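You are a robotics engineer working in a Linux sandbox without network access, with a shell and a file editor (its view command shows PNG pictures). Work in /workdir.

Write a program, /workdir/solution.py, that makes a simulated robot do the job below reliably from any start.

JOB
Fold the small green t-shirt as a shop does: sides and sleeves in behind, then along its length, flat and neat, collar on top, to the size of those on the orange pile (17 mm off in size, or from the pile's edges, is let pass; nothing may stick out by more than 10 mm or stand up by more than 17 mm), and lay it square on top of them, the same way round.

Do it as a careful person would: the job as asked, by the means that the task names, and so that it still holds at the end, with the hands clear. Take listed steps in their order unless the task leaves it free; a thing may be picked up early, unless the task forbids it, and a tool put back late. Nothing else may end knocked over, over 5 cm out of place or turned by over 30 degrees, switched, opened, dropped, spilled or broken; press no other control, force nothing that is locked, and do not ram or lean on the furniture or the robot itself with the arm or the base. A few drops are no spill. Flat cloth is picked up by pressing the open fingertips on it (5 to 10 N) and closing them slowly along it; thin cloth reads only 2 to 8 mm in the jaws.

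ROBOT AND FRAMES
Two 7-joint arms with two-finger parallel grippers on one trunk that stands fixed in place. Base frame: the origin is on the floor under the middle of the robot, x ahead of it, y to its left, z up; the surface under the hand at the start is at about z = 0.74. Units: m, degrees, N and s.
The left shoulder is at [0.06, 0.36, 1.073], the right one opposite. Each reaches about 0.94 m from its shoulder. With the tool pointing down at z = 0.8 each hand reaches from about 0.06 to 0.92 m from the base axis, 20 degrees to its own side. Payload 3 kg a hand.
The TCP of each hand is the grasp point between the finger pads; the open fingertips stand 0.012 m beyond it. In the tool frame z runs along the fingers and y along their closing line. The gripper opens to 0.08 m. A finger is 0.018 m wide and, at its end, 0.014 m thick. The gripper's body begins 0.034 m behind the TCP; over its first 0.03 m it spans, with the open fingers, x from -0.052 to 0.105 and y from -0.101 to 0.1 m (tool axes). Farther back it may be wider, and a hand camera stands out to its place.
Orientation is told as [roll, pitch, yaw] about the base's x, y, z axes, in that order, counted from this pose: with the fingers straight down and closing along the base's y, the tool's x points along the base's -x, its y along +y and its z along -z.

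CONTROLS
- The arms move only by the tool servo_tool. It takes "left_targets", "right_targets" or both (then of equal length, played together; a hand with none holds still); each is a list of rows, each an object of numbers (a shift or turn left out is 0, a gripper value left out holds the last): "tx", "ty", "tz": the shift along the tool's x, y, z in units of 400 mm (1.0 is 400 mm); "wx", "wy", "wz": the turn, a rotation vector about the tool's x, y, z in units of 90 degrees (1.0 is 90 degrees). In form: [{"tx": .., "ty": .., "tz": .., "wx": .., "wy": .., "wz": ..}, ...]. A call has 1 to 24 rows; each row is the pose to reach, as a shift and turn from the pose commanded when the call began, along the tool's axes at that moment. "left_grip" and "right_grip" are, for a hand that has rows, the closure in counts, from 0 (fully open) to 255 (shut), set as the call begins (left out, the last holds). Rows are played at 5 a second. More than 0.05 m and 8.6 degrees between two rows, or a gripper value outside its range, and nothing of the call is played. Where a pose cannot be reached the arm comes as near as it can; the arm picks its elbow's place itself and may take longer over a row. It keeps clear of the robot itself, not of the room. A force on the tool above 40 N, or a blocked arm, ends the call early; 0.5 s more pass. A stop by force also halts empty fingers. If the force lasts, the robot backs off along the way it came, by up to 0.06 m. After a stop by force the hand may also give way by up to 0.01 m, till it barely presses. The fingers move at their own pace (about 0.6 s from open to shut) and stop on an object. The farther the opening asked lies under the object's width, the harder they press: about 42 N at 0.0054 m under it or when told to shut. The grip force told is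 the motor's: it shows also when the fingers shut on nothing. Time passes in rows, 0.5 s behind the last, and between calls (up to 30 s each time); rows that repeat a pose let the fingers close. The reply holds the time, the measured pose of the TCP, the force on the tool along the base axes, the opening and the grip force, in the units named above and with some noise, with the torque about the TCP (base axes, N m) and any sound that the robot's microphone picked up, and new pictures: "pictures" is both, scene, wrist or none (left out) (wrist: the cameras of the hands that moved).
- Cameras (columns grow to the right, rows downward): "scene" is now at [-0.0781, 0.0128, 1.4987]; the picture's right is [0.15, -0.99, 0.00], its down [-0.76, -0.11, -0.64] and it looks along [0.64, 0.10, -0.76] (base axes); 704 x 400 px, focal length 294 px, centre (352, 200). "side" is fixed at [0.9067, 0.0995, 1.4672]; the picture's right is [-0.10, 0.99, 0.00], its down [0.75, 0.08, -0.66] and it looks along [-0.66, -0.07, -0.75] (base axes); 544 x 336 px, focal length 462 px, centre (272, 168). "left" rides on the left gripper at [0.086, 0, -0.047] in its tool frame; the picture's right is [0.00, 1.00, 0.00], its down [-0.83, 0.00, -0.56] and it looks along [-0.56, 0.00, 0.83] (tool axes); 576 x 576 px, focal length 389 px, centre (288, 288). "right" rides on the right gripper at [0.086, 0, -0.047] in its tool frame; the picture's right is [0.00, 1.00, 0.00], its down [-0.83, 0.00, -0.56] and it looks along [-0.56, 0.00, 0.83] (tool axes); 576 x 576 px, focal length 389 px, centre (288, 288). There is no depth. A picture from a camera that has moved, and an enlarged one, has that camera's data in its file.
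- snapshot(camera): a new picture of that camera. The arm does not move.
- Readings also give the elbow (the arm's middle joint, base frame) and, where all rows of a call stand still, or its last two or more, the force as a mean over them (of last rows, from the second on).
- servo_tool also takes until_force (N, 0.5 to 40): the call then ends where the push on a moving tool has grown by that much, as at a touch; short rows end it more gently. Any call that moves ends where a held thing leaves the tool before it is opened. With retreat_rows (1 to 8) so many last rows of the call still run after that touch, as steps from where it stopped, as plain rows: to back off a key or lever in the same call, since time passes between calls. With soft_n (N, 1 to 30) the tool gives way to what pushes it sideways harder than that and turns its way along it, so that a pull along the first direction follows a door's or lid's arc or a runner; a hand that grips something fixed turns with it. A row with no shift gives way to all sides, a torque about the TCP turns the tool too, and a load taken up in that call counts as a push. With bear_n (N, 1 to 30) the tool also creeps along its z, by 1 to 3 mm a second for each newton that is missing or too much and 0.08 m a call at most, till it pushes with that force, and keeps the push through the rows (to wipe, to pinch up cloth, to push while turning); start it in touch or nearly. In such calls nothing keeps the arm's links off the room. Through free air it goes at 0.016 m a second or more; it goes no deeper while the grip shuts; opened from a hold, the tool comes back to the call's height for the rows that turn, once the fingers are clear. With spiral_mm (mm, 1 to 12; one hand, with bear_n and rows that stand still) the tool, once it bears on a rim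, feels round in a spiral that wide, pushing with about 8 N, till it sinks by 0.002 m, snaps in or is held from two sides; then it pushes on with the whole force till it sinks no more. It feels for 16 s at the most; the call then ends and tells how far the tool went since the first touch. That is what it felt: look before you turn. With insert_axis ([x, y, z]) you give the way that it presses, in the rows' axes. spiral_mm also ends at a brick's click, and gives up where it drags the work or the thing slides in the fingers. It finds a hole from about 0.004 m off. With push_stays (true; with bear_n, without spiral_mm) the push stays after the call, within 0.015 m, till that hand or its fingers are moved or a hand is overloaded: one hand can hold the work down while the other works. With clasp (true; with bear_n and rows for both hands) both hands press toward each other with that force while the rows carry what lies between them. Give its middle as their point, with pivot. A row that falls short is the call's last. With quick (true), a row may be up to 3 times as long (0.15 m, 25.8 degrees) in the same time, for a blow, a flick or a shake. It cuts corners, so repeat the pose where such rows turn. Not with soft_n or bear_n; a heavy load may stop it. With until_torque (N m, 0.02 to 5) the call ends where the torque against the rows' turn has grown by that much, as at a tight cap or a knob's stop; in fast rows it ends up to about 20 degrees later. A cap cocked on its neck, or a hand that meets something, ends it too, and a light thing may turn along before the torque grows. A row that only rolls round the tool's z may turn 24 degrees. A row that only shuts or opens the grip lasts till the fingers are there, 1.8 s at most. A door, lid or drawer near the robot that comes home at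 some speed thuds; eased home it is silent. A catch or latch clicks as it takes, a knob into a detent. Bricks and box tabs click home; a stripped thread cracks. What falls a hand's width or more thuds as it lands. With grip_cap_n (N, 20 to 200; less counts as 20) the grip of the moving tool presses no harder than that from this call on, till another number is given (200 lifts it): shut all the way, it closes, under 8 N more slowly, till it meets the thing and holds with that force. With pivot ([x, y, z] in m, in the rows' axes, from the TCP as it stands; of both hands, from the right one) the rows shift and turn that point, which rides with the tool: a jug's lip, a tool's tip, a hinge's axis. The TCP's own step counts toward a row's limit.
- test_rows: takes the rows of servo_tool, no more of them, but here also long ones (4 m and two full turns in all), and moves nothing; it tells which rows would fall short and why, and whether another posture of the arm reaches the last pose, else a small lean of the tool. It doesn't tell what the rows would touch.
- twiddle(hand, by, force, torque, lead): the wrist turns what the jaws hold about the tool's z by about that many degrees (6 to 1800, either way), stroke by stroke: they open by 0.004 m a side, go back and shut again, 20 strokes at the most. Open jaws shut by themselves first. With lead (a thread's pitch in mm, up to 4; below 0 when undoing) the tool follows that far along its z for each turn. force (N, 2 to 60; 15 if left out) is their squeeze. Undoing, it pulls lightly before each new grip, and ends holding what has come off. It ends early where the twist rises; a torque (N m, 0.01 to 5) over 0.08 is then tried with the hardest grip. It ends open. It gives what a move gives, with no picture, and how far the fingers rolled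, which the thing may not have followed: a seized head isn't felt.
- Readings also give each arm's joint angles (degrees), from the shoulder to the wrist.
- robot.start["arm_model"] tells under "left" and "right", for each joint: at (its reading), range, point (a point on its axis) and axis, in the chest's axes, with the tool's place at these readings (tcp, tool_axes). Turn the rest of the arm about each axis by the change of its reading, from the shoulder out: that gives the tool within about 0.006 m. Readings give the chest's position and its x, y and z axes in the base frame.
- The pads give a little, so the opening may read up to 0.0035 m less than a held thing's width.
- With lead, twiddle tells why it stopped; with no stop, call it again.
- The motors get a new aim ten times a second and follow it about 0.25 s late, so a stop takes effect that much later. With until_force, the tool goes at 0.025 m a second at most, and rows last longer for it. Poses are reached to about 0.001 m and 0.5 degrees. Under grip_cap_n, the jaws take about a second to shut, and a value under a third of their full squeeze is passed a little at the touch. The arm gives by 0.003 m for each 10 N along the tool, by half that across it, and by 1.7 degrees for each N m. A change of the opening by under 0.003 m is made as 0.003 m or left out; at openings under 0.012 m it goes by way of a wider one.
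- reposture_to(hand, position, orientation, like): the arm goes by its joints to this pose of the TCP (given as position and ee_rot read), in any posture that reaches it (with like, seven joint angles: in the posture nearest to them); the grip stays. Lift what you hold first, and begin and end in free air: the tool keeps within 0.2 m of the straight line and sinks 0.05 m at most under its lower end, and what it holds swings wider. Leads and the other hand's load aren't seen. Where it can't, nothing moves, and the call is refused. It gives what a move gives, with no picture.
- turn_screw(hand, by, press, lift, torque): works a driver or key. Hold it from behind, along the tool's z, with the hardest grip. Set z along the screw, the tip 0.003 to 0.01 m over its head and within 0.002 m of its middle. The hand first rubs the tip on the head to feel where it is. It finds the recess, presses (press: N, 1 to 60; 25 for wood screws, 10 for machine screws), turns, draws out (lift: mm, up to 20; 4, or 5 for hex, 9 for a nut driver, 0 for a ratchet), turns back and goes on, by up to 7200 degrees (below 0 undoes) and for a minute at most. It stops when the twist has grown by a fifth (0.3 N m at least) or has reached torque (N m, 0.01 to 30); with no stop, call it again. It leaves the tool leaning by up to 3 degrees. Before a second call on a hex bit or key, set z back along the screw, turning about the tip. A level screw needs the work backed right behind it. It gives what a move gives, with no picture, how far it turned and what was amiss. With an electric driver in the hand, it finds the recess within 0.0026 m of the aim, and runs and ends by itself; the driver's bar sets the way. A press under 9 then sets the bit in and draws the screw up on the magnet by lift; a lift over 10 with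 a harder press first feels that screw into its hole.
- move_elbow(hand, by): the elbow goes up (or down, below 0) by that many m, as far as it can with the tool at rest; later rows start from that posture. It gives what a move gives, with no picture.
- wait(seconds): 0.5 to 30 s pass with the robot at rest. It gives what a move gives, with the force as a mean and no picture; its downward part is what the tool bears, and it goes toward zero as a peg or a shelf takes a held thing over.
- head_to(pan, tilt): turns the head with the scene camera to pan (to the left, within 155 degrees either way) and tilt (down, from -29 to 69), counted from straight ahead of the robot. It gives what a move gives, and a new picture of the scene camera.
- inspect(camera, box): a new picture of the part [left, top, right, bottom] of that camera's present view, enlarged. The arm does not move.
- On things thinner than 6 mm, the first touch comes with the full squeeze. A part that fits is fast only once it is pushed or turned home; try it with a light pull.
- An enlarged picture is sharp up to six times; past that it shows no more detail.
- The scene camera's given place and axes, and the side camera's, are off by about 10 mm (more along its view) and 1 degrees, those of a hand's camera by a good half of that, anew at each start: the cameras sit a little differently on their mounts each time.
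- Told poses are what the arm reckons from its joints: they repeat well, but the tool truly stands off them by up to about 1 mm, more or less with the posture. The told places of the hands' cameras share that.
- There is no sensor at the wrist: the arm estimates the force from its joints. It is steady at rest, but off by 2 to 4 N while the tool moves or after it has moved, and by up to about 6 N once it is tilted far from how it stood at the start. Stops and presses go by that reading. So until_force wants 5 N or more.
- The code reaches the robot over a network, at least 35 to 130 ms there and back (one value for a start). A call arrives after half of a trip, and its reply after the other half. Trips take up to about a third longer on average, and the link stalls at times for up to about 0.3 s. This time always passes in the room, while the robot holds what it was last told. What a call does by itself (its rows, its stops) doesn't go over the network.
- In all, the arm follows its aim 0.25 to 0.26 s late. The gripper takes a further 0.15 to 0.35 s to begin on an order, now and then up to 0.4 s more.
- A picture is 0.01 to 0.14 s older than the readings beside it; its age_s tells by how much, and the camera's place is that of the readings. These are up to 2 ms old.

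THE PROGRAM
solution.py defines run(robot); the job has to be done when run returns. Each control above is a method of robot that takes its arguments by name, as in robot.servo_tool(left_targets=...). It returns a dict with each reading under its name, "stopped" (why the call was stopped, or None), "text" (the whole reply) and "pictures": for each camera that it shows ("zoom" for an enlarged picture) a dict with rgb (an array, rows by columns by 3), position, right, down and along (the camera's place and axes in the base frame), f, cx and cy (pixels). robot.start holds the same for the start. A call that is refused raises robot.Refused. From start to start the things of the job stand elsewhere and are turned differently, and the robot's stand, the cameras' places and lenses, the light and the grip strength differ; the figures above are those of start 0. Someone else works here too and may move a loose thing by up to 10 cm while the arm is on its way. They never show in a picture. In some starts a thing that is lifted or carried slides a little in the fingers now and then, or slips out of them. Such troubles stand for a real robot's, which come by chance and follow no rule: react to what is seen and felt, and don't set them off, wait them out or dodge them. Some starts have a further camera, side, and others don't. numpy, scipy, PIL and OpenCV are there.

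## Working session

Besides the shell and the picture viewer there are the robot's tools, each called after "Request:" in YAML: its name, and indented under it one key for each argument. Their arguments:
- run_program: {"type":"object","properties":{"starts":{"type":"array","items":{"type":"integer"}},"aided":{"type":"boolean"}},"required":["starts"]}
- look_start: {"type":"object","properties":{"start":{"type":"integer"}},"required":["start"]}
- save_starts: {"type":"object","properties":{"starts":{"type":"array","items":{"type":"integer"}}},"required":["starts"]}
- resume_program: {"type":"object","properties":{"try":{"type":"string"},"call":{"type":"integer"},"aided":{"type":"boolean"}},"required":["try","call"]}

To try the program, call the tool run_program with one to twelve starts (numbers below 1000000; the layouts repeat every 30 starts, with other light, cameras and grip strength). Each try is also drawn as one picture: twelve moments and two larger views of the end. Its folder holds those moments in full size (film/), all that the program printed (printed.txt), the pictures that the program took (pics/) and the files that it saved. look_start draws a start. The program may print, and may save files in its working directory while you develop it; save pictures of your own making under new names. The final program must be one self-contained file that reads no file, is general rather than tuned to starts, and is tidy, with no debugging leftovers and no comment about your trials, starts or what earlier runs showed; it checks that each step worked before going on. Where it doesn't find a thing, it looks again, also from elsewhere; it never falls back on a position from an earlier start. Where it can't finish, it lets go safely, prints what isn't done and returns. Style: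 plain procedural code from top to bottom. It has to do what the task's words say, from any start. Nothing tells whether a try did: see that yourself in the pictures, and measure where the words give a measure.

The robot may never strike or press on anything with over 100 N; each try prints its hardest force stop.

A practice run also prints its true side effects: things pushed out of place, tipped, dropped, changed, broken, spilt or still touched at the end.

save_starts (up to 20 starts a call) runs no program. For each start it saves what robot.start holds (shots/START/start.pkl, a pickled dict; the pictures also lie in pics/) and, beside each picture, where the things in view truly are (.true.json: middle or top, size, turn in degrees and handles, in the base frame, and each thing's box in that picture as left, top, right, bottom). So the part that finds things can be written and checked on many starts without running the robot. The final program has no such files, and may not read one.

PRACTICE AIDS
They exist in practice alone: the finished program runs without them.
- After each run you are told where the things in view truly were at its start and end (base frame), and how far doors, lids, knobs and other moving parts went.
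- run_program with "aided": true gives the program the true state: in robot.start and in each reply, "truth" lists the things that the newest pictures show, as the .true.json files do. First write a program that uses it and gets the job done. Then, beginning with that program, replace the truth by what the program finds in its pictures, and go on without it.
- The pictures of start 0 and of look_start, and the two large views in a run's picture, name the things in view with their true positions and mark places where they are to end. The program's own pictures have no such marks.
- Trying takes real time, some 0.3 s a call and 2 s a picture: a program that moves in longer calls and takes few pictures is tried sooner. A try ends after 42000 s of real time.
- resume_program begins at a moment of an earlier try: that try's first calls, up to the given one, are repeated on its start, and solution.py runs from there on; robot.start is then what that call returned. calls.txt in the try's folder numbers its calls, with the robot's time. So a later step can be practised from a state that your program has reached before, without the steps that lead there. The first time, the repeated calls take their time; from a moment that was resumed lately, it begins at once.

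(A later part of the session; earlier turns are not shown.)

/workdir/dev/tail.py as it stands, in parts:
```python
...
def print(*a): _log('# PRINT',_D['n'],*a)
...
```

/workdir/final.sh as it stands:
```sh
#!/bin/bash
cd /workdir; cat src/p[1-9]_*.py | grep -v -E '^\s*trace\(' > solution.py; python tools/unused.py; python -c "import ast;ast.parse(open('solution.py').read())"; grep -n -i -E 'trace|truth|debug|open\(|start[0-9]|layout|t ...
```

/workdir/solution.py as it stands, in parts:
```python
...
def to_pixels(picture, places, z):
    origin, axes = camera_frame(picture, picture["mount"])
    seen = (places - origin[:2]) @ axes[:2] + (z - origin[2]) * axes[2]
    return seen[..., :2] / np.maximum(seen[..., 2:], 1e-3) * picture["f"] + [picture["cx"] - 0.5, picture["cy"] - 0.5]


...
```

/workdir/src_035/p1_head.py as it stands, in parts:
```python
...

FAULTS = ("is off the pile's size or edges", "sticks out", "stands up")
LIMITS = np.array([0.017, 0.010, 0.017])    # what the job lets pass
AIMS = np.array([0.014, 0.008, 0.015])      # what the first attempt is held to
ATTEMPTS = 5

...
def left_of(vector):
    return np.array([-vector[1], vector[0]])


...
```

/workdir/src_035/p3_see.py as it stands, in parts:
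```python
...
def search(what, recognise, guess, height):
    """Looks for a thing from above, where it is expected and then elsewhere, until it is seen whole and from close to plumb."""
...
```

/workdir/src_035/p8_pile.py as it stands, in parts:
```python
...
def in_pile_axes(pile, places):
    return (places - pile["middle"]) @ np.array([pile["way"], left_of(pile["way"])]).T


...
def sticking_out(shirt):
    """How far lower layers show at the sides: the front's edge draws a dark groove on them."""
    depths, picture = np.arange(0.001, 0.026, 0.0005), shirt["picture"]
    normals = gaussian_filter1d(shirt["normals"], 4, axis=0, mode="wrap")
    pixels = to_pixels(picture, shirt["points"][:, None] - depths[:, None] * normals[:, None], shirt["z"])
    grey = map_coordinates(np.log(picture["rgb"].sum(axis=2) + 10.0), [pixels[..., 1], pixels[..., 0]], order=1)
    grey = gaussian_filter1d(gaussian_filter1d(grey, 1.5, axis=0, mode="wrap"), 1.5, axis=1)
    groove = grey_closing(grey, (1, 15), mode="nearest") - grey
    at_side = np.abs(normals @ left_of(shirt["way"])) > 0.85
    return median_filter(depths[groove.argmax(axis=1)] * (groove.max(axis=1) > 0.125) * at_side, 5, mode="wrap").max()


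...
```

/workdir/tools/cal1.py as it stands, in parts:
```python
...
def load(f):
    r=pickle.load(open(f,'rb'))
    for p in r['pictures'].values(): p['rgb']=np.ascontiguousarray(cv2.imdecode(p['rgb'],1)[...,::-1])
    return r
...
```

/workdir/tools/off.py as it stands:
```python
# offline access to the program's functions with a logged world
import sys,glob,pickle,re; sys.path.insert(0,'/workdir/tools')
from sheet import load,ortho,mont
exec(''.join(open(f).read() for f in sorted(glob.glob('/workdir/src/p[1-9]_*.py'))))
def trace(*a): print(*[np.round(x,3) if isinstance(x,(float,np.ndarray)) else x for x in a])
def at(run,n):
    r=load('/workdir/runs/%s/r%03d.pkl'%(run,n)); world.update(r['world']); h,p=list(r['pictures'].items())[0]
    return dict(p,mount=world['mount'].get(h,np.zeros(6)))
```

```bash
cd /workdir && python - <<'E'
import glob,re
for d in sorted(glob.glob('runs/0[23]*_start*/log.txt')):
    if int(d[5:8])<25: continue
    L=[l for l in open(d) if l.startswith('[')]
    for i,l in enumerate(L):
        if 'passed its limit' in l:
            h=re.search(r'\((\w+) hand',l); h=h[1][0] if h else 'l'
            print(d[5:18],l.split()[0],l.split()[3],re.search(r'row \d+',l)[0],re.search(r'at \d+ N',l)[0])
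            for m in L[i-3:i+1]: print('     ',m.split()[1],m.split()[3][:11],re.search(h+r':\S+ F\S+ w\S+',m)[0],'STOP' if 'STOP' in m else '')
E
```

```text
025_start152/ [379] pinch<hold_by_tip_and_tail<shake_out<spread_out row 10 at 40 N
      t=743.7 carry<hold_ r:[0.5056,-0.1995,0.9488][-0.,0.,0.] F[2,1,-2] w0.0039 
      t=745.8 hold_by_tip r:[0.5055,-0.1994,0.9486][-0.,0.,0.] F[1,-1,-2] w0.0039 Traceback (most recent call last):
  File "<stdin>", line 9, in <module>
TypeError: 'NoneType' object is not subscriptable
```

```bash
cd /workdir && python - <<'E'
import glob,re
for d in sorted(glob.glob('runs/0[23]*_start*/log.txt')):
    if int(d[5:8])<25: continue
    L=[l for l in open(d) if l.startswith('[') and ' F[' in l]
    for i,l in enumerate(L):
        if 'passed its limit' in l:
            h=re.search(r'\((\w+) hand',l); h=h[1][0] if h else 'l'
            print(d[5:18],l.split()[0],l.split()[3],re.search(r'row \d+',l)[0],re.search(r'at \d+ N',l)[0])
            if 'row 1 ' in l:
              for m in L[i-2:i+1]: print('     ',m.split()[1],m.split()[3][:11],re.search(h+r':\S+ F\S+ w\S+',m)[0],'STOP' if 'STOP' in m else '')
E
```

```text
025_start152/ [379] pinch<hold_by_tip_and_tail<shake_out<spread_out row 10 at 40 N
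025_start155/ [169] stay<pinch<pinch_pair<fold_length row 1 at 40 N
      t=303.6 pinch<pinch r:[0.3769,-0.0084,0.7612][-8,-16,92] F[1,1,0.] w0.0519 
      t=304.7 stay<pinch< r:[0.3774,-0.0067,0.755][-8,-16,92] F[1,-0.,1] w0.0519 
      t=306.3 stay<pinch< r:[0.3736,-0.0056,0.7573][-8,-16,92] F[1,-2,3] w0.0051 STOP
025_start158/ [408] stay<pinch<pinch_pair<fold_length row 1 at 44 N
      t=849.0 pinch<pinch l:[0.4413,0.152,0.7601][8,-16,-98] F[-2,-2,-1] w0.0518 
      t=850.2 stay<pinch< l:[0.441,0.1504,0.7547][8,-16,-98] F[-3,-1,-0.] w0.0526 
      t=852.3 stay<pinch< l:[0.4284,0.1516,0.7548][7,-16,-97] F[-14,-1,2] w0.0259 STOP
025_start160/ [110] stay<pinch<pinch_pair<fold_length row 1 at 55 N
      t=183.9 pinch<pinch l:[0.4391,0.1204,0.7606][8,-16,-94] F[1,-1,0.] w0.0525 
      t=185.1 stay<pinch< l:[0.4398,0.1185,0.7543][8,-16,-94] F[0.,0.,1] w0.0525 
      t=186.5 stay<pinch< l:[0.4299,0.1184,0.7567][7,-16,-94] F[2,-1,3] w0.006 STOP
026_start205/ [147] stay<pinch<pinch_pair<fold_length row 1 at 43 N
      t=267.8 pinch<pinch l:[0.4777,0.118,0.7608][8,-16,-91] F[-0.,-1,1] w0.0521 
      t=268.9 stay<pinch< l:[0.4785,0.1172,0.7595][8,-16,-91] F[0.,1,7] w0.0518 
      t=271.1 stay<pinch< l:[0.4789,0.1171,0.7572][8,-16,-91] F[0.,-1,2] w0.0064 STOP
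031_start250/ [302] stay<pinch<pinch_pair<fold_length row 1 at 55 N
      t=582.6 pinch<pinch l:[0.4637,0.1413,0.7595][8,-16,-95] F[1,-2,4] w0.0518 
      t=583.8 stay<pinch< l:[0.4639,0.1414,0.7592][8,-16,-95] F[-0.,-0.,7] w0.0518 
      t=585.6 stay<pinch< l:[0.4647,0.1402,0.756][8,-16,-95] F[-1,1,0.] w0.0036 STOP
```

```bash
cd /workdir && python - <<'E'
def sub(f,a,b):
    s=open(f).read(); assert s.count(a)==1,(f,a,s.count(a)); open(f,'w').write(s.replace(a,b))
f='src/p8_pile.py'
sub(f,'''    normals = gaussian_filter1d(shirt["normals"], 4, axis=0, mode="wrap")
    pixels = to_pixels(picture, shirt["points"][:, None] - depths[:, None] * normals[:, None], shirt["z"])
''','''    along, across = in_pile_axes(shirt, shirt["points"]).T
    outward = np.outer(np.sign(across), left_of(shirt["way"]))
    pixels = to_pixels(picture, shirt["points"][:, None] - depths[:, None] * outward[:, None], shirt["z"])
''')
sub(f,'''    at_side = np.abs(normals @ left_of(shirt["way"])) > 0.85
    return median_filter(depths[groove.argmax(axis=1)] * (groove.max(axis=1) > 0.125) * at_side, 5, mode="wrap").max()
''','''    shows = (groove.max(axis=1) > 0.11) & (along > -0.09) & (along < 0.07)
    return median_filter((depths[groove.argmax(axis=1)] + HIDDEN_STRIP) * shows, 5, mode="wrap").max()
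''')
sub('src/p1_head.py','''
FAULTS =''','''HIDDEN_STRIP = 0.002                        # seen from above, the front's edge hides this much of a lower layer

FAULTS =''')
sub('src/p1_head.py','ATTEMPTS = 5','ATTEMPTS = 6')
E
cat > /tmp/g3.py <<'E'
__name__='x'; exec(open('/workdir/tools/verify.py').read())
items=pickle.load(open('/workdir/view/laidset.pkl','rb'))
print(sorted((round(1e3*sticking_out(s),1),n) for n,s in items if sticking_out(s)>0.005))
E
python /tmp/g3.py | sed 's/np.float64//g'; ./final.sh; sed -n 45,66p solution.py
```

```text
[((5.5), '25_158:200'), ((5.5), '25_168:156'), ((6.0), '27_239:173'), ((6.5), '26_197:263'), ((7.0), '25_168:174'), ((9.0), '27_218:204'), ((9.0), '33_614:208'), ((9.5), '25_165:423'), ((9.5), '32_494:370'), ((10.0), '24_126:271'), ((10.0), '24_136:208'), ((10.0), '31_524:203'), ((10.5), '24_124:176'), ((11.0), '1023:246'), ((11.5), '1031:459'), ((11.5), '33_584:245'), ((12.0), '25_165:158'), ((13.0), '25_165:140'), ((14.5), '1023:806'), ((16.0), '24_121:152'), ((16.5), '26_209:177'), ((17.0), '1023:550'), ((17.0), '33_247:193'), ((18.0), '24_143:195'), ((21.5), '1025:492'), ((22.0), '30_281:202'), ((22.5), '24_131:258')]
unused globals set()
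 1372  8607 68492 solution.py
cf02b36b50939076640d69f55a0b84b0  solution.py
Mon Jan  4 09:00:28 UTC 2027
HALF_WIDTH, LENGTH = HALF_OUTLINE[-2]
SLEEVE_ROOM = 0.273                         # from the spread shirt's middle line to the pile

WIDTH_GAIN = 0.018                          # the packet grows this much wider when it is turned over
LENGTH_GAIN = 0.014                         # and this much longer
TAPER = 0.034                               # the hem end is folded this much narrower, to hide it under the front
SLEEVE_ALLOWANCE = (0.037, 0.051)           # cloth taken up by a fold and its pinch: at the first and second sleeve,
HEM_ALLOWANCE = 0.042                       # at a corner of the hem
LENGTH_ALLOWANCE = 0.011                    # and in the fold across the length
STRIP_SWAY = 0.002                          # the shoulders shift this far to the right as the hem is lifted
RELEASE_INSET = 0.037                       # how far inside the laid shirt's fold the fingers open
HIDDEN_STRIP = 0.002                        # seen from above, the front's edge hides this much of a lower layer

FAULTS = ("is off the pile's size or edges", "sticks out", "stands up")
LIMITS = np.array([0.017, 0.010, 0.017])    # what the job lets pass
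AIMS = np.array([0.014, 0.008, 0.015])      # what the first attempt is held to
ATTEMPTS = 6

world = {}


class Setback(Exception):
```

Request:
run_program:
  starts: [1032,1033,1034,1035,1036,1037,1038,1039,1040,1041,1042,1043]
  aided: false

```text
start 1032: the program ran to its end; ended at 372 s after 200 calls; force stops 0; side effects: none; picture: runs/036_start1032/film.png
truly, at the start (base frame, m): small green t-shirt middle [0.511, 0.076, 0.766], its own corners (two of the hem, then the upper outer ends) [[0.525, 0.063, 0.741], [0.514, 0.129, 0.741], [0.507, 0.17, 0.745], [0.545, -0.017, 0.741]], the middle of its top edge [0.552, 0.183, 0.741], 24% lying open; folded orange t-shirt middle [0.583, -0.32, 0.771], turned -70.0 degrees; folded orange t-shirt middle [0.592, -0.311, 0.75], turned -73.0 degrees
truly, at the end (base frame, m): small green t-shirt middle [0.57, -0.327, 0.794], its own corners (two of the hem, then the upper outer ends) [[0.634, -0.279, 0.786], [0.655, -0.356, 0.784], [0.597, -0.261, 0.799], [0.608, -0.363, 0.799]], the middle of its top edge [0.684, -0.298, 0.783], 28% lying open; folded orange t-shirt middle [0.583, -0.32, 0.771], turned -70.0 degrees; folded orange t-shirt middle [0.592, -0.311, 0.75], turned -73.0 degrees
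Within the limit: the shirt is off the pile's size or edges by 7 mm.
Within the limit: the shirt sticks out by 0 mm.
Within the limit: the shirt stands up by 8 mm.

start 1033: the program ran to its end; ended at 376 s after 196 calls; force stops 0; side effects: none; picture: runs/036_start1033/film.png
truly, at the start (base frame, m): small green t-shirt middle [0.626, -0.092, 0.766], its own corners (two of the hem, then the upper outer ends) [[0.64, -0.105, 0.741], [0.631, -0.038, 0.741], [0.625, 0.003, 0.745], [0.658, -0.185, 0.741]], the middle of its top edge [0.671, 0.014, 0.741], 24% lying open; folded orange t-shirt middle [0.613, -0.349, 0.771], turned -71.0 degrees; folded orange t-shirt middle [0.622, -0.339, 0.75], turned -73.0 degrees
truly, at the end (base frame, m): small green t-shirt middle [0.595, -0.354, 0.795], its own corners (two of the hem, then the upper outer ends) [[0.658, -0.309, 0.786], [0.663, -0.371, 0.801], [0.627, -0.295, 0.802], [0.635, -0.399, 0.792]], the middle of its top edge [0.706, -0.324, 0.785], 27% lying open; folded orange t-shirt middle [0.613, -0.349, 0.771], turned -70.0 degrees; folded orange t-shirt middle [0.622, -0.339, 0.75], turned -73.0 degrees
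Within the limit: the shirt is off the pile's size or edges by 7 mm.
Within the limit: the shirt sticks out by 0 mm.
Within the limit: the shirt stands up by 5 mm.

start 1034: the program ran to its end; ended at 3607 s after 1758 calls; force stops 1, the hardest at 48 N; side effects: tee pile was pushed out of place; picture: runs/036_start1034/film.png
truly, at the start (base frame, m): small green t-shirt middle [0.703, 0.078, 0.766], its own corners (two of the hem, then the upper outer ends) [[0.717, 0.064, 0.741], [0.709, 0.131, 0.741], [0.703, 0.173, 0.745], [0.734, -0.016, 0.741]], the middle of its top edge [0.749, 0.183, 0.741], 24% lying open; folded orange t-shirt middle [0.8, -0.365, 0.771], turned -104.0 degrees; folded orange t-shirt middle [0.81, -0.365, 0.75], turned -107.0 degrees
truly, at the end (base frame, m): small green t-shirt middle [0.852, -0.368, 0.794], its own corners (two of the hem, then the upper outer ends) [[0.956, -0.307, 0.787], [0.959, -0.439, 0.786], [0.911, -0.335, 0.787], [0.823, -0.373, 0.786]], the middle of its top edge [0.962, -0.335, 0.786], 28% lying open
Spreading the shirt: an edge of the shirt is not where it was expected.
This attempt is given up: the shirt is off the pile's size or edges by 17 mm.
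Spreading the shirt: the cloth lies out of reach.
Trying again: the fingers caught too little cloth.
This attempt is given up: the shirt is folded off the pile's size by 15 mm.
Spreading the shirt: the shirt still hangs in a bundle.
The left elbow stays as it is: it found no way there; nothing moved
This attempt is given up: the shirt is off the pile's size or edges by 29 mm.
This attempt is given up: a move was stopped: stopped in row 5 (left hand): the arm was blocked (arm near the other arm); the commanded pose is now the measured one.
Spreading the shirt: the cloth lies out of reach.
This attempt is given up: the shirt is off the pile's size or edges by 23 mm.
Spreading the shirt: the cloth lies out of reach.
Not done well: the shirt is off the pile's size or edges by 20 mm.
Within the limit: the shirt sticks out by 5 mm.
Within the limit: the shirt stands up by 9 mm.
Not done well: the pile would not slide back to its place.

start 1035: the program ran to its end; ended at 421 s after 216 calls; force stops 0; side effects: none; picture: runs/036_start1035/film.png
truly, at the start (base frame, m): small green t-shirt middle [0.657, 0.093, 0.766], its own corners (two of the hem, then the upper outer ends) [[0.676, 0.095, 0.741], [0.622, 0.133, 0.741], [0.587, 0.157, 0.745], [0.748, 0.053, 0.741]], the middle of its top edge [0.61, 0.198, 0.741], 24% lying open; folded orange t-shirt middle [0.549, -0.254, 0.771], turned -81.0 degrees; folded orange t-shirt middle [0.56, -0.242, 0.75], turned -84.0 degrees
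truly, at the end (base frame, m): small green t-shirt middle [0.539, -0.254, 0.795], its own corners (two of the hem, then the upper outer ends) [[0.605, -0.205, 0.784], [0.621, -0.29, 0.786], [0.59, -0.298, 0.801], [0.553, -0.217, 0.799]], the middle of its top edge [0.65, -0.229, 0.783], 27% lying open; folded orange t-shirt middle [0.549, -0.254, 0.771], turned -81.0 degrees; folded orange t-shirt middle [0.56, -0.242, 0.75], turned -84.0 degrees
Within the limit: the shirt is off the pile's size or edges by 10 mm.
Within the limit: the shirt sticks out by 5 mm.
Within the limit: the shirt stands up by 8 mm.

start 1036: the program ran to its end; ended at 1573 s after 778 calls; force stops 0; side effects: none; picture: runs/036_start1036/film.png
truly, at the start (base frame, m): small green t-shirt middle [0.501, -0.029, 0.766], its own corners (two of the hem, then the upper outer ends) [[0.52, -0.033, 0.741], [0.478, 0.019, 0.741], [0.451, 0.052, 0.745], [0.577, -0.092, 0.741]], the middle of its top edge [0.484, 0.085, 0.741], 24% lying open; folded orange t-shirt middle [0.49, -0.471, 0.771], turned -108.0 degrees; folded orange t-shirt middle [0.499, -0.469, 0.75], turned -111.0 degrees
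truly, at the end (base frame, m): small green t-shirt middle [0.466, -0.475, 0.795], its own corners (two of the hem, then the upper outer ends) [[0.554, -0.481, 0.783], [0.509, -0.53, 0.8], [0.517, -0.462, 0.8], [0.507, -0.484, 0.791]], the middle of its top edge [0.557, -0.538, 0.787], 26% lying open; folded orange t-shirt middle [0.476, -0.473, 0.771], turned -115.0 degrees; folded orange t-shirt middle [0.487, -0.468, 0.75], turned -115.0 degrees
This attempt is given up: the shirt is off the pile's size or edges by 17 mm.
This attempt is given up: the shirt sticks out by 14 mm.
Spreading the shirt: the shirt still hangs in a bundle.
Within the limit: the shirt is off the pile's size or edges by 15 mm.
Within the limit: the shirt sticks out by 3 mm.
Within the limit: the shirt stands up by 5 mm.

start 1037: the program ran to its end; ended at 926 s after 466 calls; force stops 0; side effects: none; picture: runs/036_start1037/film.png
truly, at the start (base frame, m): small green t-shirt middle [0.608, 0.034, 0.766], its own corners (two of the hem, then the upper outer ends) [[0.627, 0.035, 0.741], [0.574, 0.075, 0.741], [0.54, 0.1, 0.745], [0.697, -0.009, 0.741]], the middle of its top edge [0.564, 0.14, 0.741], 24% lying open; folded orange t-shirt middle [0.614, -0.423, 0.771], turned -69.0 degrees; folded orange t-shirt middle [0.623, -0.415, 0.75], turned -71.0 degrees
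truly, at the end (base frame, m): small green t-shirt middle [0.601, -0.428, 0.795], its own corners (two of the hem, then the upper outer ends) [[0.648, -0.365, 0.784], [0.678, -0.433, 0.786], [0.63, -0.381, 0.798], [0.65, -0.448, 0.792]], the middle of its top edge [0.723, -0.402, 0.783], 29% lying open; folded orange t-shirt middle [0.612, -0.422, 0.771], turned -69.0 degrees; folded orange t-shirt middle [0.621, -0.413, 0.75], turned -71.0 degrees
This attempt is given up: the shirt is off the pile's size or edges by 14 mm.
Within the limit: the shirt is off the pile's size or edges by 10 mm.
Within the limit: the shirt sticks out by 4 mm.
Within the limit: the shirt stands up by 10 mm.

start 1038: the program ran to its end; ended at 966 s after 483 calls; force stops 0; side effects: none; picture: runs/036_start1038/film.png
truly, at the start (base frame, m): small green t-shirt middle [0.619, 0.004, 0.766], its own corners (two of the hem, then the upper outer ends) [[0.635, -0.007, 0.741], [0.616, 0.057, 0.741], [0.603, 0.098, 0.745], [0.665, -0.083, 0.741]], the middle of its top edge [0.647, 0.115, 0.741], 24% lying open; folded orange t-shirt middle [0.565, -0.301, 0.771], turned -118.0 degrees; folded orange t-shirt middle [0.574, -0.297, 0.75], turned -120.0 degrees
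truly, at the end (base frame, m): small green t-shirt middle [0.552, -0.301, 0.796], its own corners (two of the hem, then the upper outer ends) [[0.624, -0.316, 0.783], [0.585, -0.395, 0.785], [0.569, -0.322, 0.798], [0.613, -0.275, 0.799]], the middle of its top edge [0.638, -0.373, 0.783], 26% lying open; folded orange t-shirt middle [0.563, -0.309, 0.771], turned -121.0 degrees; folded orange t-shirt middle [0.573, -0.305, 0.75], turned -123.0 degrees
This attempt is given up: the shirt sticks out by 10 mm.
Within the limit: the shirt is off the pile's size or edges by 5 mm.
Within the limit: the shirt sticks out by 0 mm.
Within the limit: the shirt stands up by 12 mm.

start 1039: the program ran to its end; ended at 1041 s after 512 calls; force stops 0; side effects: none; picture: runs/036_start1039/film.png
truly, at the start (base frame, m): small green t-shirt middle [0.704, -0.02, 0.766], its own corners (two of the hem, then the upper outer ends) [[0.722, -0.025, 0.741], [0.683, 0.029, 0.741], [0.657, 0.062, 0.745], [0.777, -0.086, 0.741]], the middle of its top edge [0.692, 0.094, 0.741], 24% lying open; folded orange t-shirt middle [0.738, -0.346, 0.771], turned -105.0 degrees; folded orange t-shirt middle [0.748, -0.346, 0.75], turned -107.0 degrees
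truly, at the end (base frame, m): small green t-shirt middle [0.738, -0.354, 0.795], its own corners (two of the hem, then the upper outer ends) [[0.786, -0.364, 0.785], [0.764, -0.418, 0.787], [0.768, -0.367, 0.793], [0.799, -0.321, 0.798]], the middle of its top edge [0.853, -0.407, 0.78], 28% lying open
This attempt is given up: the shirt is off the pile's size or edges by 15 mm.
Spreading the shirt: the shirt still hangs in a bundle.
Within the limit: the shirt is off the pile's size or edges by 13 mm.
Within the limit: the shirt sticks out by 0 mm.
Within the limit: the shirt stands up by 8 mm.

start 1040: the program ran to its end; ended at 422 s after 230 calls; force stops 0; side effects: none; picture: runs/036_start1040/film.png
truly, at the start (base frame, m): small green t-shirt middle [0.62, -0.098, 0.766], its own corners (two of the hem, then the upper outer ends) [[0.637, -0.107, 0.741], [0.611, -0.045, 0.741], [0.594, -0.006, 0.745], [0.676, -0.179, 0.741]], the middle of its top edge [0.635, 0.016, 0.741], 24% lying open; folded orange t-shirt middle [0.573, -0.389, 0.771], turned -112.0 degrees; folded orange t-shirt middle [0.582, -0.385, 0.75], turned -115.0 degrees
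truly, at the end (base frame, m): small green t-shirt middle [0.555, -0.383, 0.796], its own corners (two of the hem, then the upper outer ends) [[0.632, -0.401, 0.786], [0.615, -0.429, 0.788], [0.593, -0.37, 0.802], [0.56, -0.429, 0.8]], the middle of its top edge [0.66, -0.45, 0.783], 28% lying open; folded orange t-shirt middle [0.566, -0.395, 0.771], turned -116.0 degrees; folded orange t-shirt middle [0.575, -0.391, 0.75], turned -118.0 degrees
Within the limit: the shirt is off the pile's size or edges by 9 mm.
Within the limit: the shirt sticks out by 0 mm.
Within the limit: the shirt stands up by 6 mm.

start 1041: the program ran to its end; ended at 455 s after 249 calls; force stops 0; side effects: none; picture: runs/036_start1041/film.png
truly, at the start (base frame, m): small green t-shirt middle [0.545, -0.045, 0.766], its own corners (two of the hem, then the upper outer ends) [[0.56, -0.056, 0.741], [0.543, 0.008, 0.741], [0.531, 0.049, 0.745], [0.589, -0.134, 0.741]], the middle of its top edge [0.575, 0.066, 0.741], 24% lying open; folded orange t-shirt middle [0.653, -0.415, 0.771], turned -89.0 degrees; folded orange t-shirt middle [0.663, -0.411, 0.75], turned -91.0 degrees
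truly, at the end (base frame, m): small green t-shirt middle [0.634, -0.415, 0.795], its own corners (two of the hem, then the upper outer ends) [[0.701, -0.368, 0.789], [0.701, -0.449, 0.785], [0.684, -0.371, 0.804], [0.674, -0.459, 0.795]], the middle of its top edge [0.757, -0.443, 0.783], 29% lying open; folded orange t-shirt middle [0.644, -0.418, 0.771], turned -94.0 degrees; folded orange t-shirt middle [0.654, -0.418, 0.75], turned -96.0 degrees
Within the limit: the shirt is off the pile's size or edges by 13 mm.
Within the limit: the shirt sticks out by 3 mm.
Within the limit: the shirt stands up by 7 mm.

start 1042: the program ran to its end; ended at 417 s after 227 calls; force stops 0; side effects: none; picture: runs/036_start1042/film.png
truly, at the start (base frame, m): small green t-shirt middle [0.581, -0.039, 0.766], its own corners (two of the hem, then the upper outer ends) [[0.6, -0.044, 0.741], [0.559, 0.009, 0.741], [0.533, 0.043, 0.745], [0.656, -0.104, 0.741]], the middle of its top edge [0.567, 0.075, 0.741], 24% lying open; folded orange t-shirt middle [0.513, -0.409, 0.771], turned -114.0 degrees; folded orange t-shirt middle [0.522, -0.404, 0.75], turned -117.0 degrees
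truly, at the end (base frame, m): small green t-shirt middle [0.501, -0.406, 0.794], its own corners (two of the hem, then the upper outer ends) [[0.597, -0.412, 0.789], [0.557, -0.471, 0.793], [0.554, -0.37, 0.799], [0.506, -0.464, 0.791]], the middle of its top edge [0.604, -0.461, 0.783], 28% lying open; folded orange t-shirt middle [0.512, -0.414, 0.771], turned -116.0 degrees; folded orange t-shirt middle [0.522, -0.41, 0.75], turned -118.0 degrees
Within the limit: the shirt is off the pile's size or edges by 4 mm.
Within the limit: the shirt sticks out by 3 mm.
Within the limit: the shirt stands up by 3 mm.

start 1043: the program ran to its end; ended at 1949 s after 935 calls; force stops 0; side effects: none; picture: runs/036_start1043/film.png
truly, at the start (base frame, m): small green t-shirt middle [0.585, 0.116, 0.766], its own corners (two of the hem, then the upper outer ends) [[0.6, 0.103, 0.741], [0.587, 0.169, 0.741], [0.579, 0.21, 0.745], [0.623, 0.024, 0.741]], the middle of its top edge [0.624, 0.224, 0.741], 24% lying open; folded orange t-shirt middle [0.521, -0.227, 0.771], turned -68.0 degrees; folded orange t-shirt middle [0.529, -0.219, 0.75], turned -71.0 degrees
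truly, at the end (base frame, m): small green t-shirt middle [0.513, -0.228, 0.794], its own corners (two of the hem, then the upper outer ends) [[0.572, -0.149, 0.783], [0.589, -0.233, 0.791], [0.532, -0.169, 0.801], [0.549, -0.261, 0.79]], the middle of its top edge [0.618, -0.189, 0.783], 27% lying open; folded orange t-shirt middle [0.521, -0.227, 0.771], turned -68.0 degrees; folded orange t-shirt middle [0.529, -0.219, 0.75], turned -71.0 degrees
This attempt is given up: the shirt sticks out by 10 mm.
Spreading the shirt: the cloth lies out of reach.
Spreading the shirt: the cloth lies out of reach.
This attempt is given up: a hand fell short of its place.
This attempt is given up: the shirt sticks out by 23 mm.
Spreading the shirt: the shirt still hangs in a bundle.
Within the limit: the shirt is off the pile's size or edges by 11 mm.
Within the limit: the shirt sticks out by 0 mm.
Within the limit: the shirt stands up by 5 mm.
```

```bash
cd /workdir; md5sum solution.py; cp solution.py solution_036.py; rm -rf src_036; cp -r src src_036; grep -q 036_ tools/ends.txt || cat >> tools/ends.txt <<'E'
036_start1032 0.583 -0.320 -70
036_start1033 0.613 -0.349 -70
036_start1034 0.860 -0.365 -80
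036_start1035 0.549 -0.254 -81
036_start1036 0.476 -0.473 -115
036_start1037 0.612 -0.422 -69
036_start1038 0.563 -0.309 -121
036_start1039 0.747 -0.358 -110
036_start1040 0.566 -0.395 -116
036_start1041 0.644 -0.418 -94
036_start1042 0.512 -0.414 -116
036_start1043 0.521 -0.227 -68
E
python tools/verify.py view/v36.png 036 4 400
```

```text
cf02b36b50939076640d69f55a0b84b0  solution.py
036_start1032 size [231. 189.] fold/collar [ 3. -1.] right/left [ 3. -3.] turn -1 pile seen [225. 185.]
036_start1033 size [229. 189.] fold/collar [ 7. -7.] right/left [ 1. -2.] turn -2 pile seen [224. 186.]
036_start1034 size [227. 217.] fold/collar [-2. -1.] right/left [20.  7.] turn -5 pile seen [226. 186.]
036_start1035 size [233. 193.] fold/collar [-0.  4.] right/left [-6. 10.] turn 4 pile seen [227. 187.]
036_start1036 size [229. 190.] fold/collar [-1.  1.] right/left [ 11. -10.] turn -8 pile seen [226. 191.]
036_start1037 size [232. 192.] fold/collar [2. 1.] right/left [ 4. -1.] turn 1 pile seen [223. 188.]
036_start1038 size [227. 189.] fold/collar [ 2. -4.] right/left [ 1. -1.] turn -4 pile seen [228. 186.]
036_start1039 size [242. 197.] fold/collar [ 3. 10.] right/left [ 8. -0.] turn -4 pile seen [224. 186.]
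036_start1040 size [236. 191.] fold/collar [4. 3.] right/left [-3.  5.] turn -1 pile seen [227. 189.]
036_start1041 size [236. 192.] fold/collar [0. 6.] right/left [-3.  5.] turn -1 pile seen [221. 188.]
036_start1042 size [229. 186.] fold/collar [ 2. -2.] right/left [-4.  2.] turn -0 pile seen [228. 189.]
036_start1043 size [227. 198.] fold/collar [-4.  1.] right/left [2. 6.] turn 3 pile seen [227. 189.]
```

View /workdir/view/v36.png

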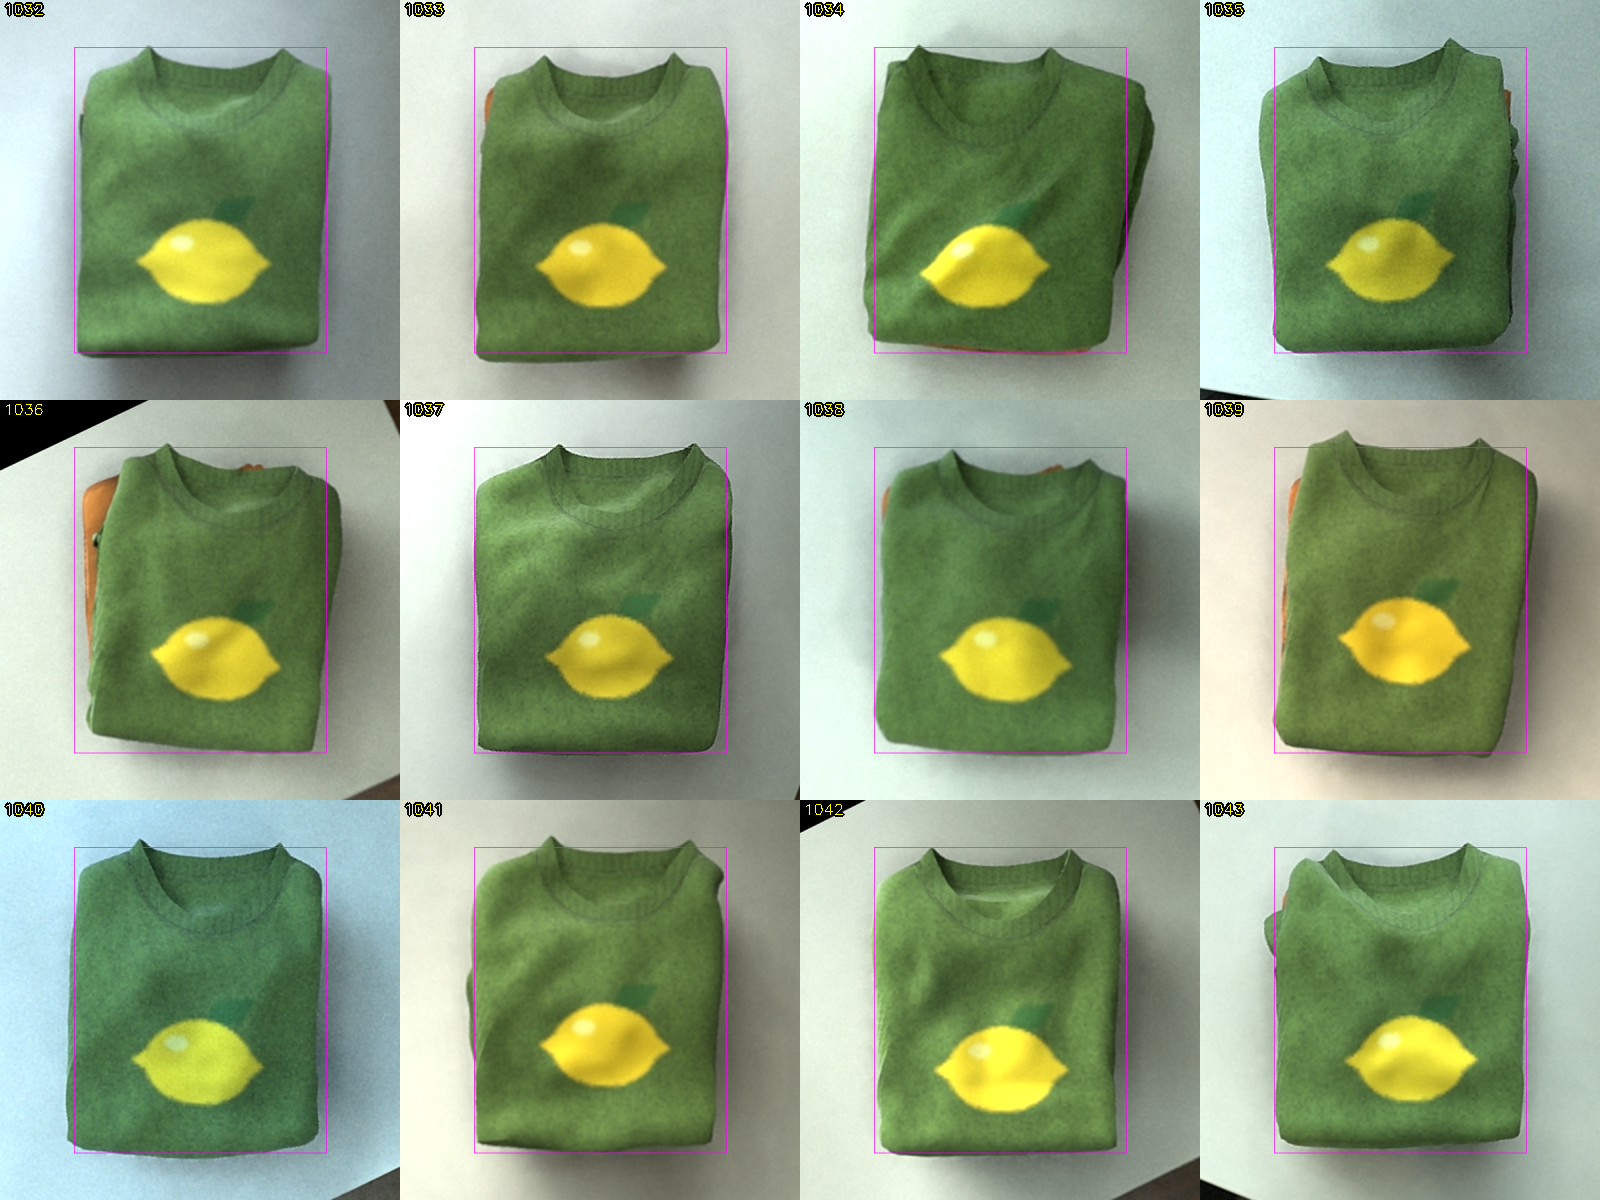

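```bash
cd /workdir && for d in runs/036_*; do echo $d $(stat -c %y $d/solution.py | cut -c12-19) $(stat -c %y $d/film.png | cut -c12-19) $(stat -c %y $d/pics/000_left.png | cut -c12-19) $(tail -1 $d/calls.txt); done; for s in $(seq 1032 1043); do echo $s; done | xargs -P 2 -I{} python tools/stages.py /tmp/s{}.png 036_start{} 200; python tools/stages.py view/s36a.png 036_start1036,036_start1043,036_start1038 260
```

```text
runs/036_start1032 09:01:29 00:00:00 00:00:00 200 372.3 s reposture_to
runs/036_start1033 09:01:10 00:00:00 00:00:00 196 375.9 s reposture_to
runs/036_start1034 09:01:09 00:00:00 00:00:00 1757 3607.4 s reposture_to
runs/036_start1035 09:01:10 00:00:00 00:00:00 216 421.0 s reposture_to
runs/036_start1036 09:01:07 00:00:00 00:00:00 778 1573.2 s reposture_to
runs/036_start1037 09:01:09 00:00:00 00:00:00 466 926.4 s reposture_to
runs/036_start1038 09:01:29 00:00:00 00:00:00 483 965.7 s reposture_to
runs/036_start1039 09:01:28 00:00:00 00:00:00 512 1040.6 s reposture_to
runs/036_start1040 09:01:29 00:00:00 00:00:00 230 422.3 s reposture_to
runs/036_start1041 09:01:09 00:00:00 00:00:00 249 455.2 s reposture_to
runs/036_start1042 09:01:28 00:00:00 00:00:00 227 417.1 s reposture_to
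runs/036_start1043 09:01:28 00:00:00 00:00:00 935 1948.6 s reposture_to
```

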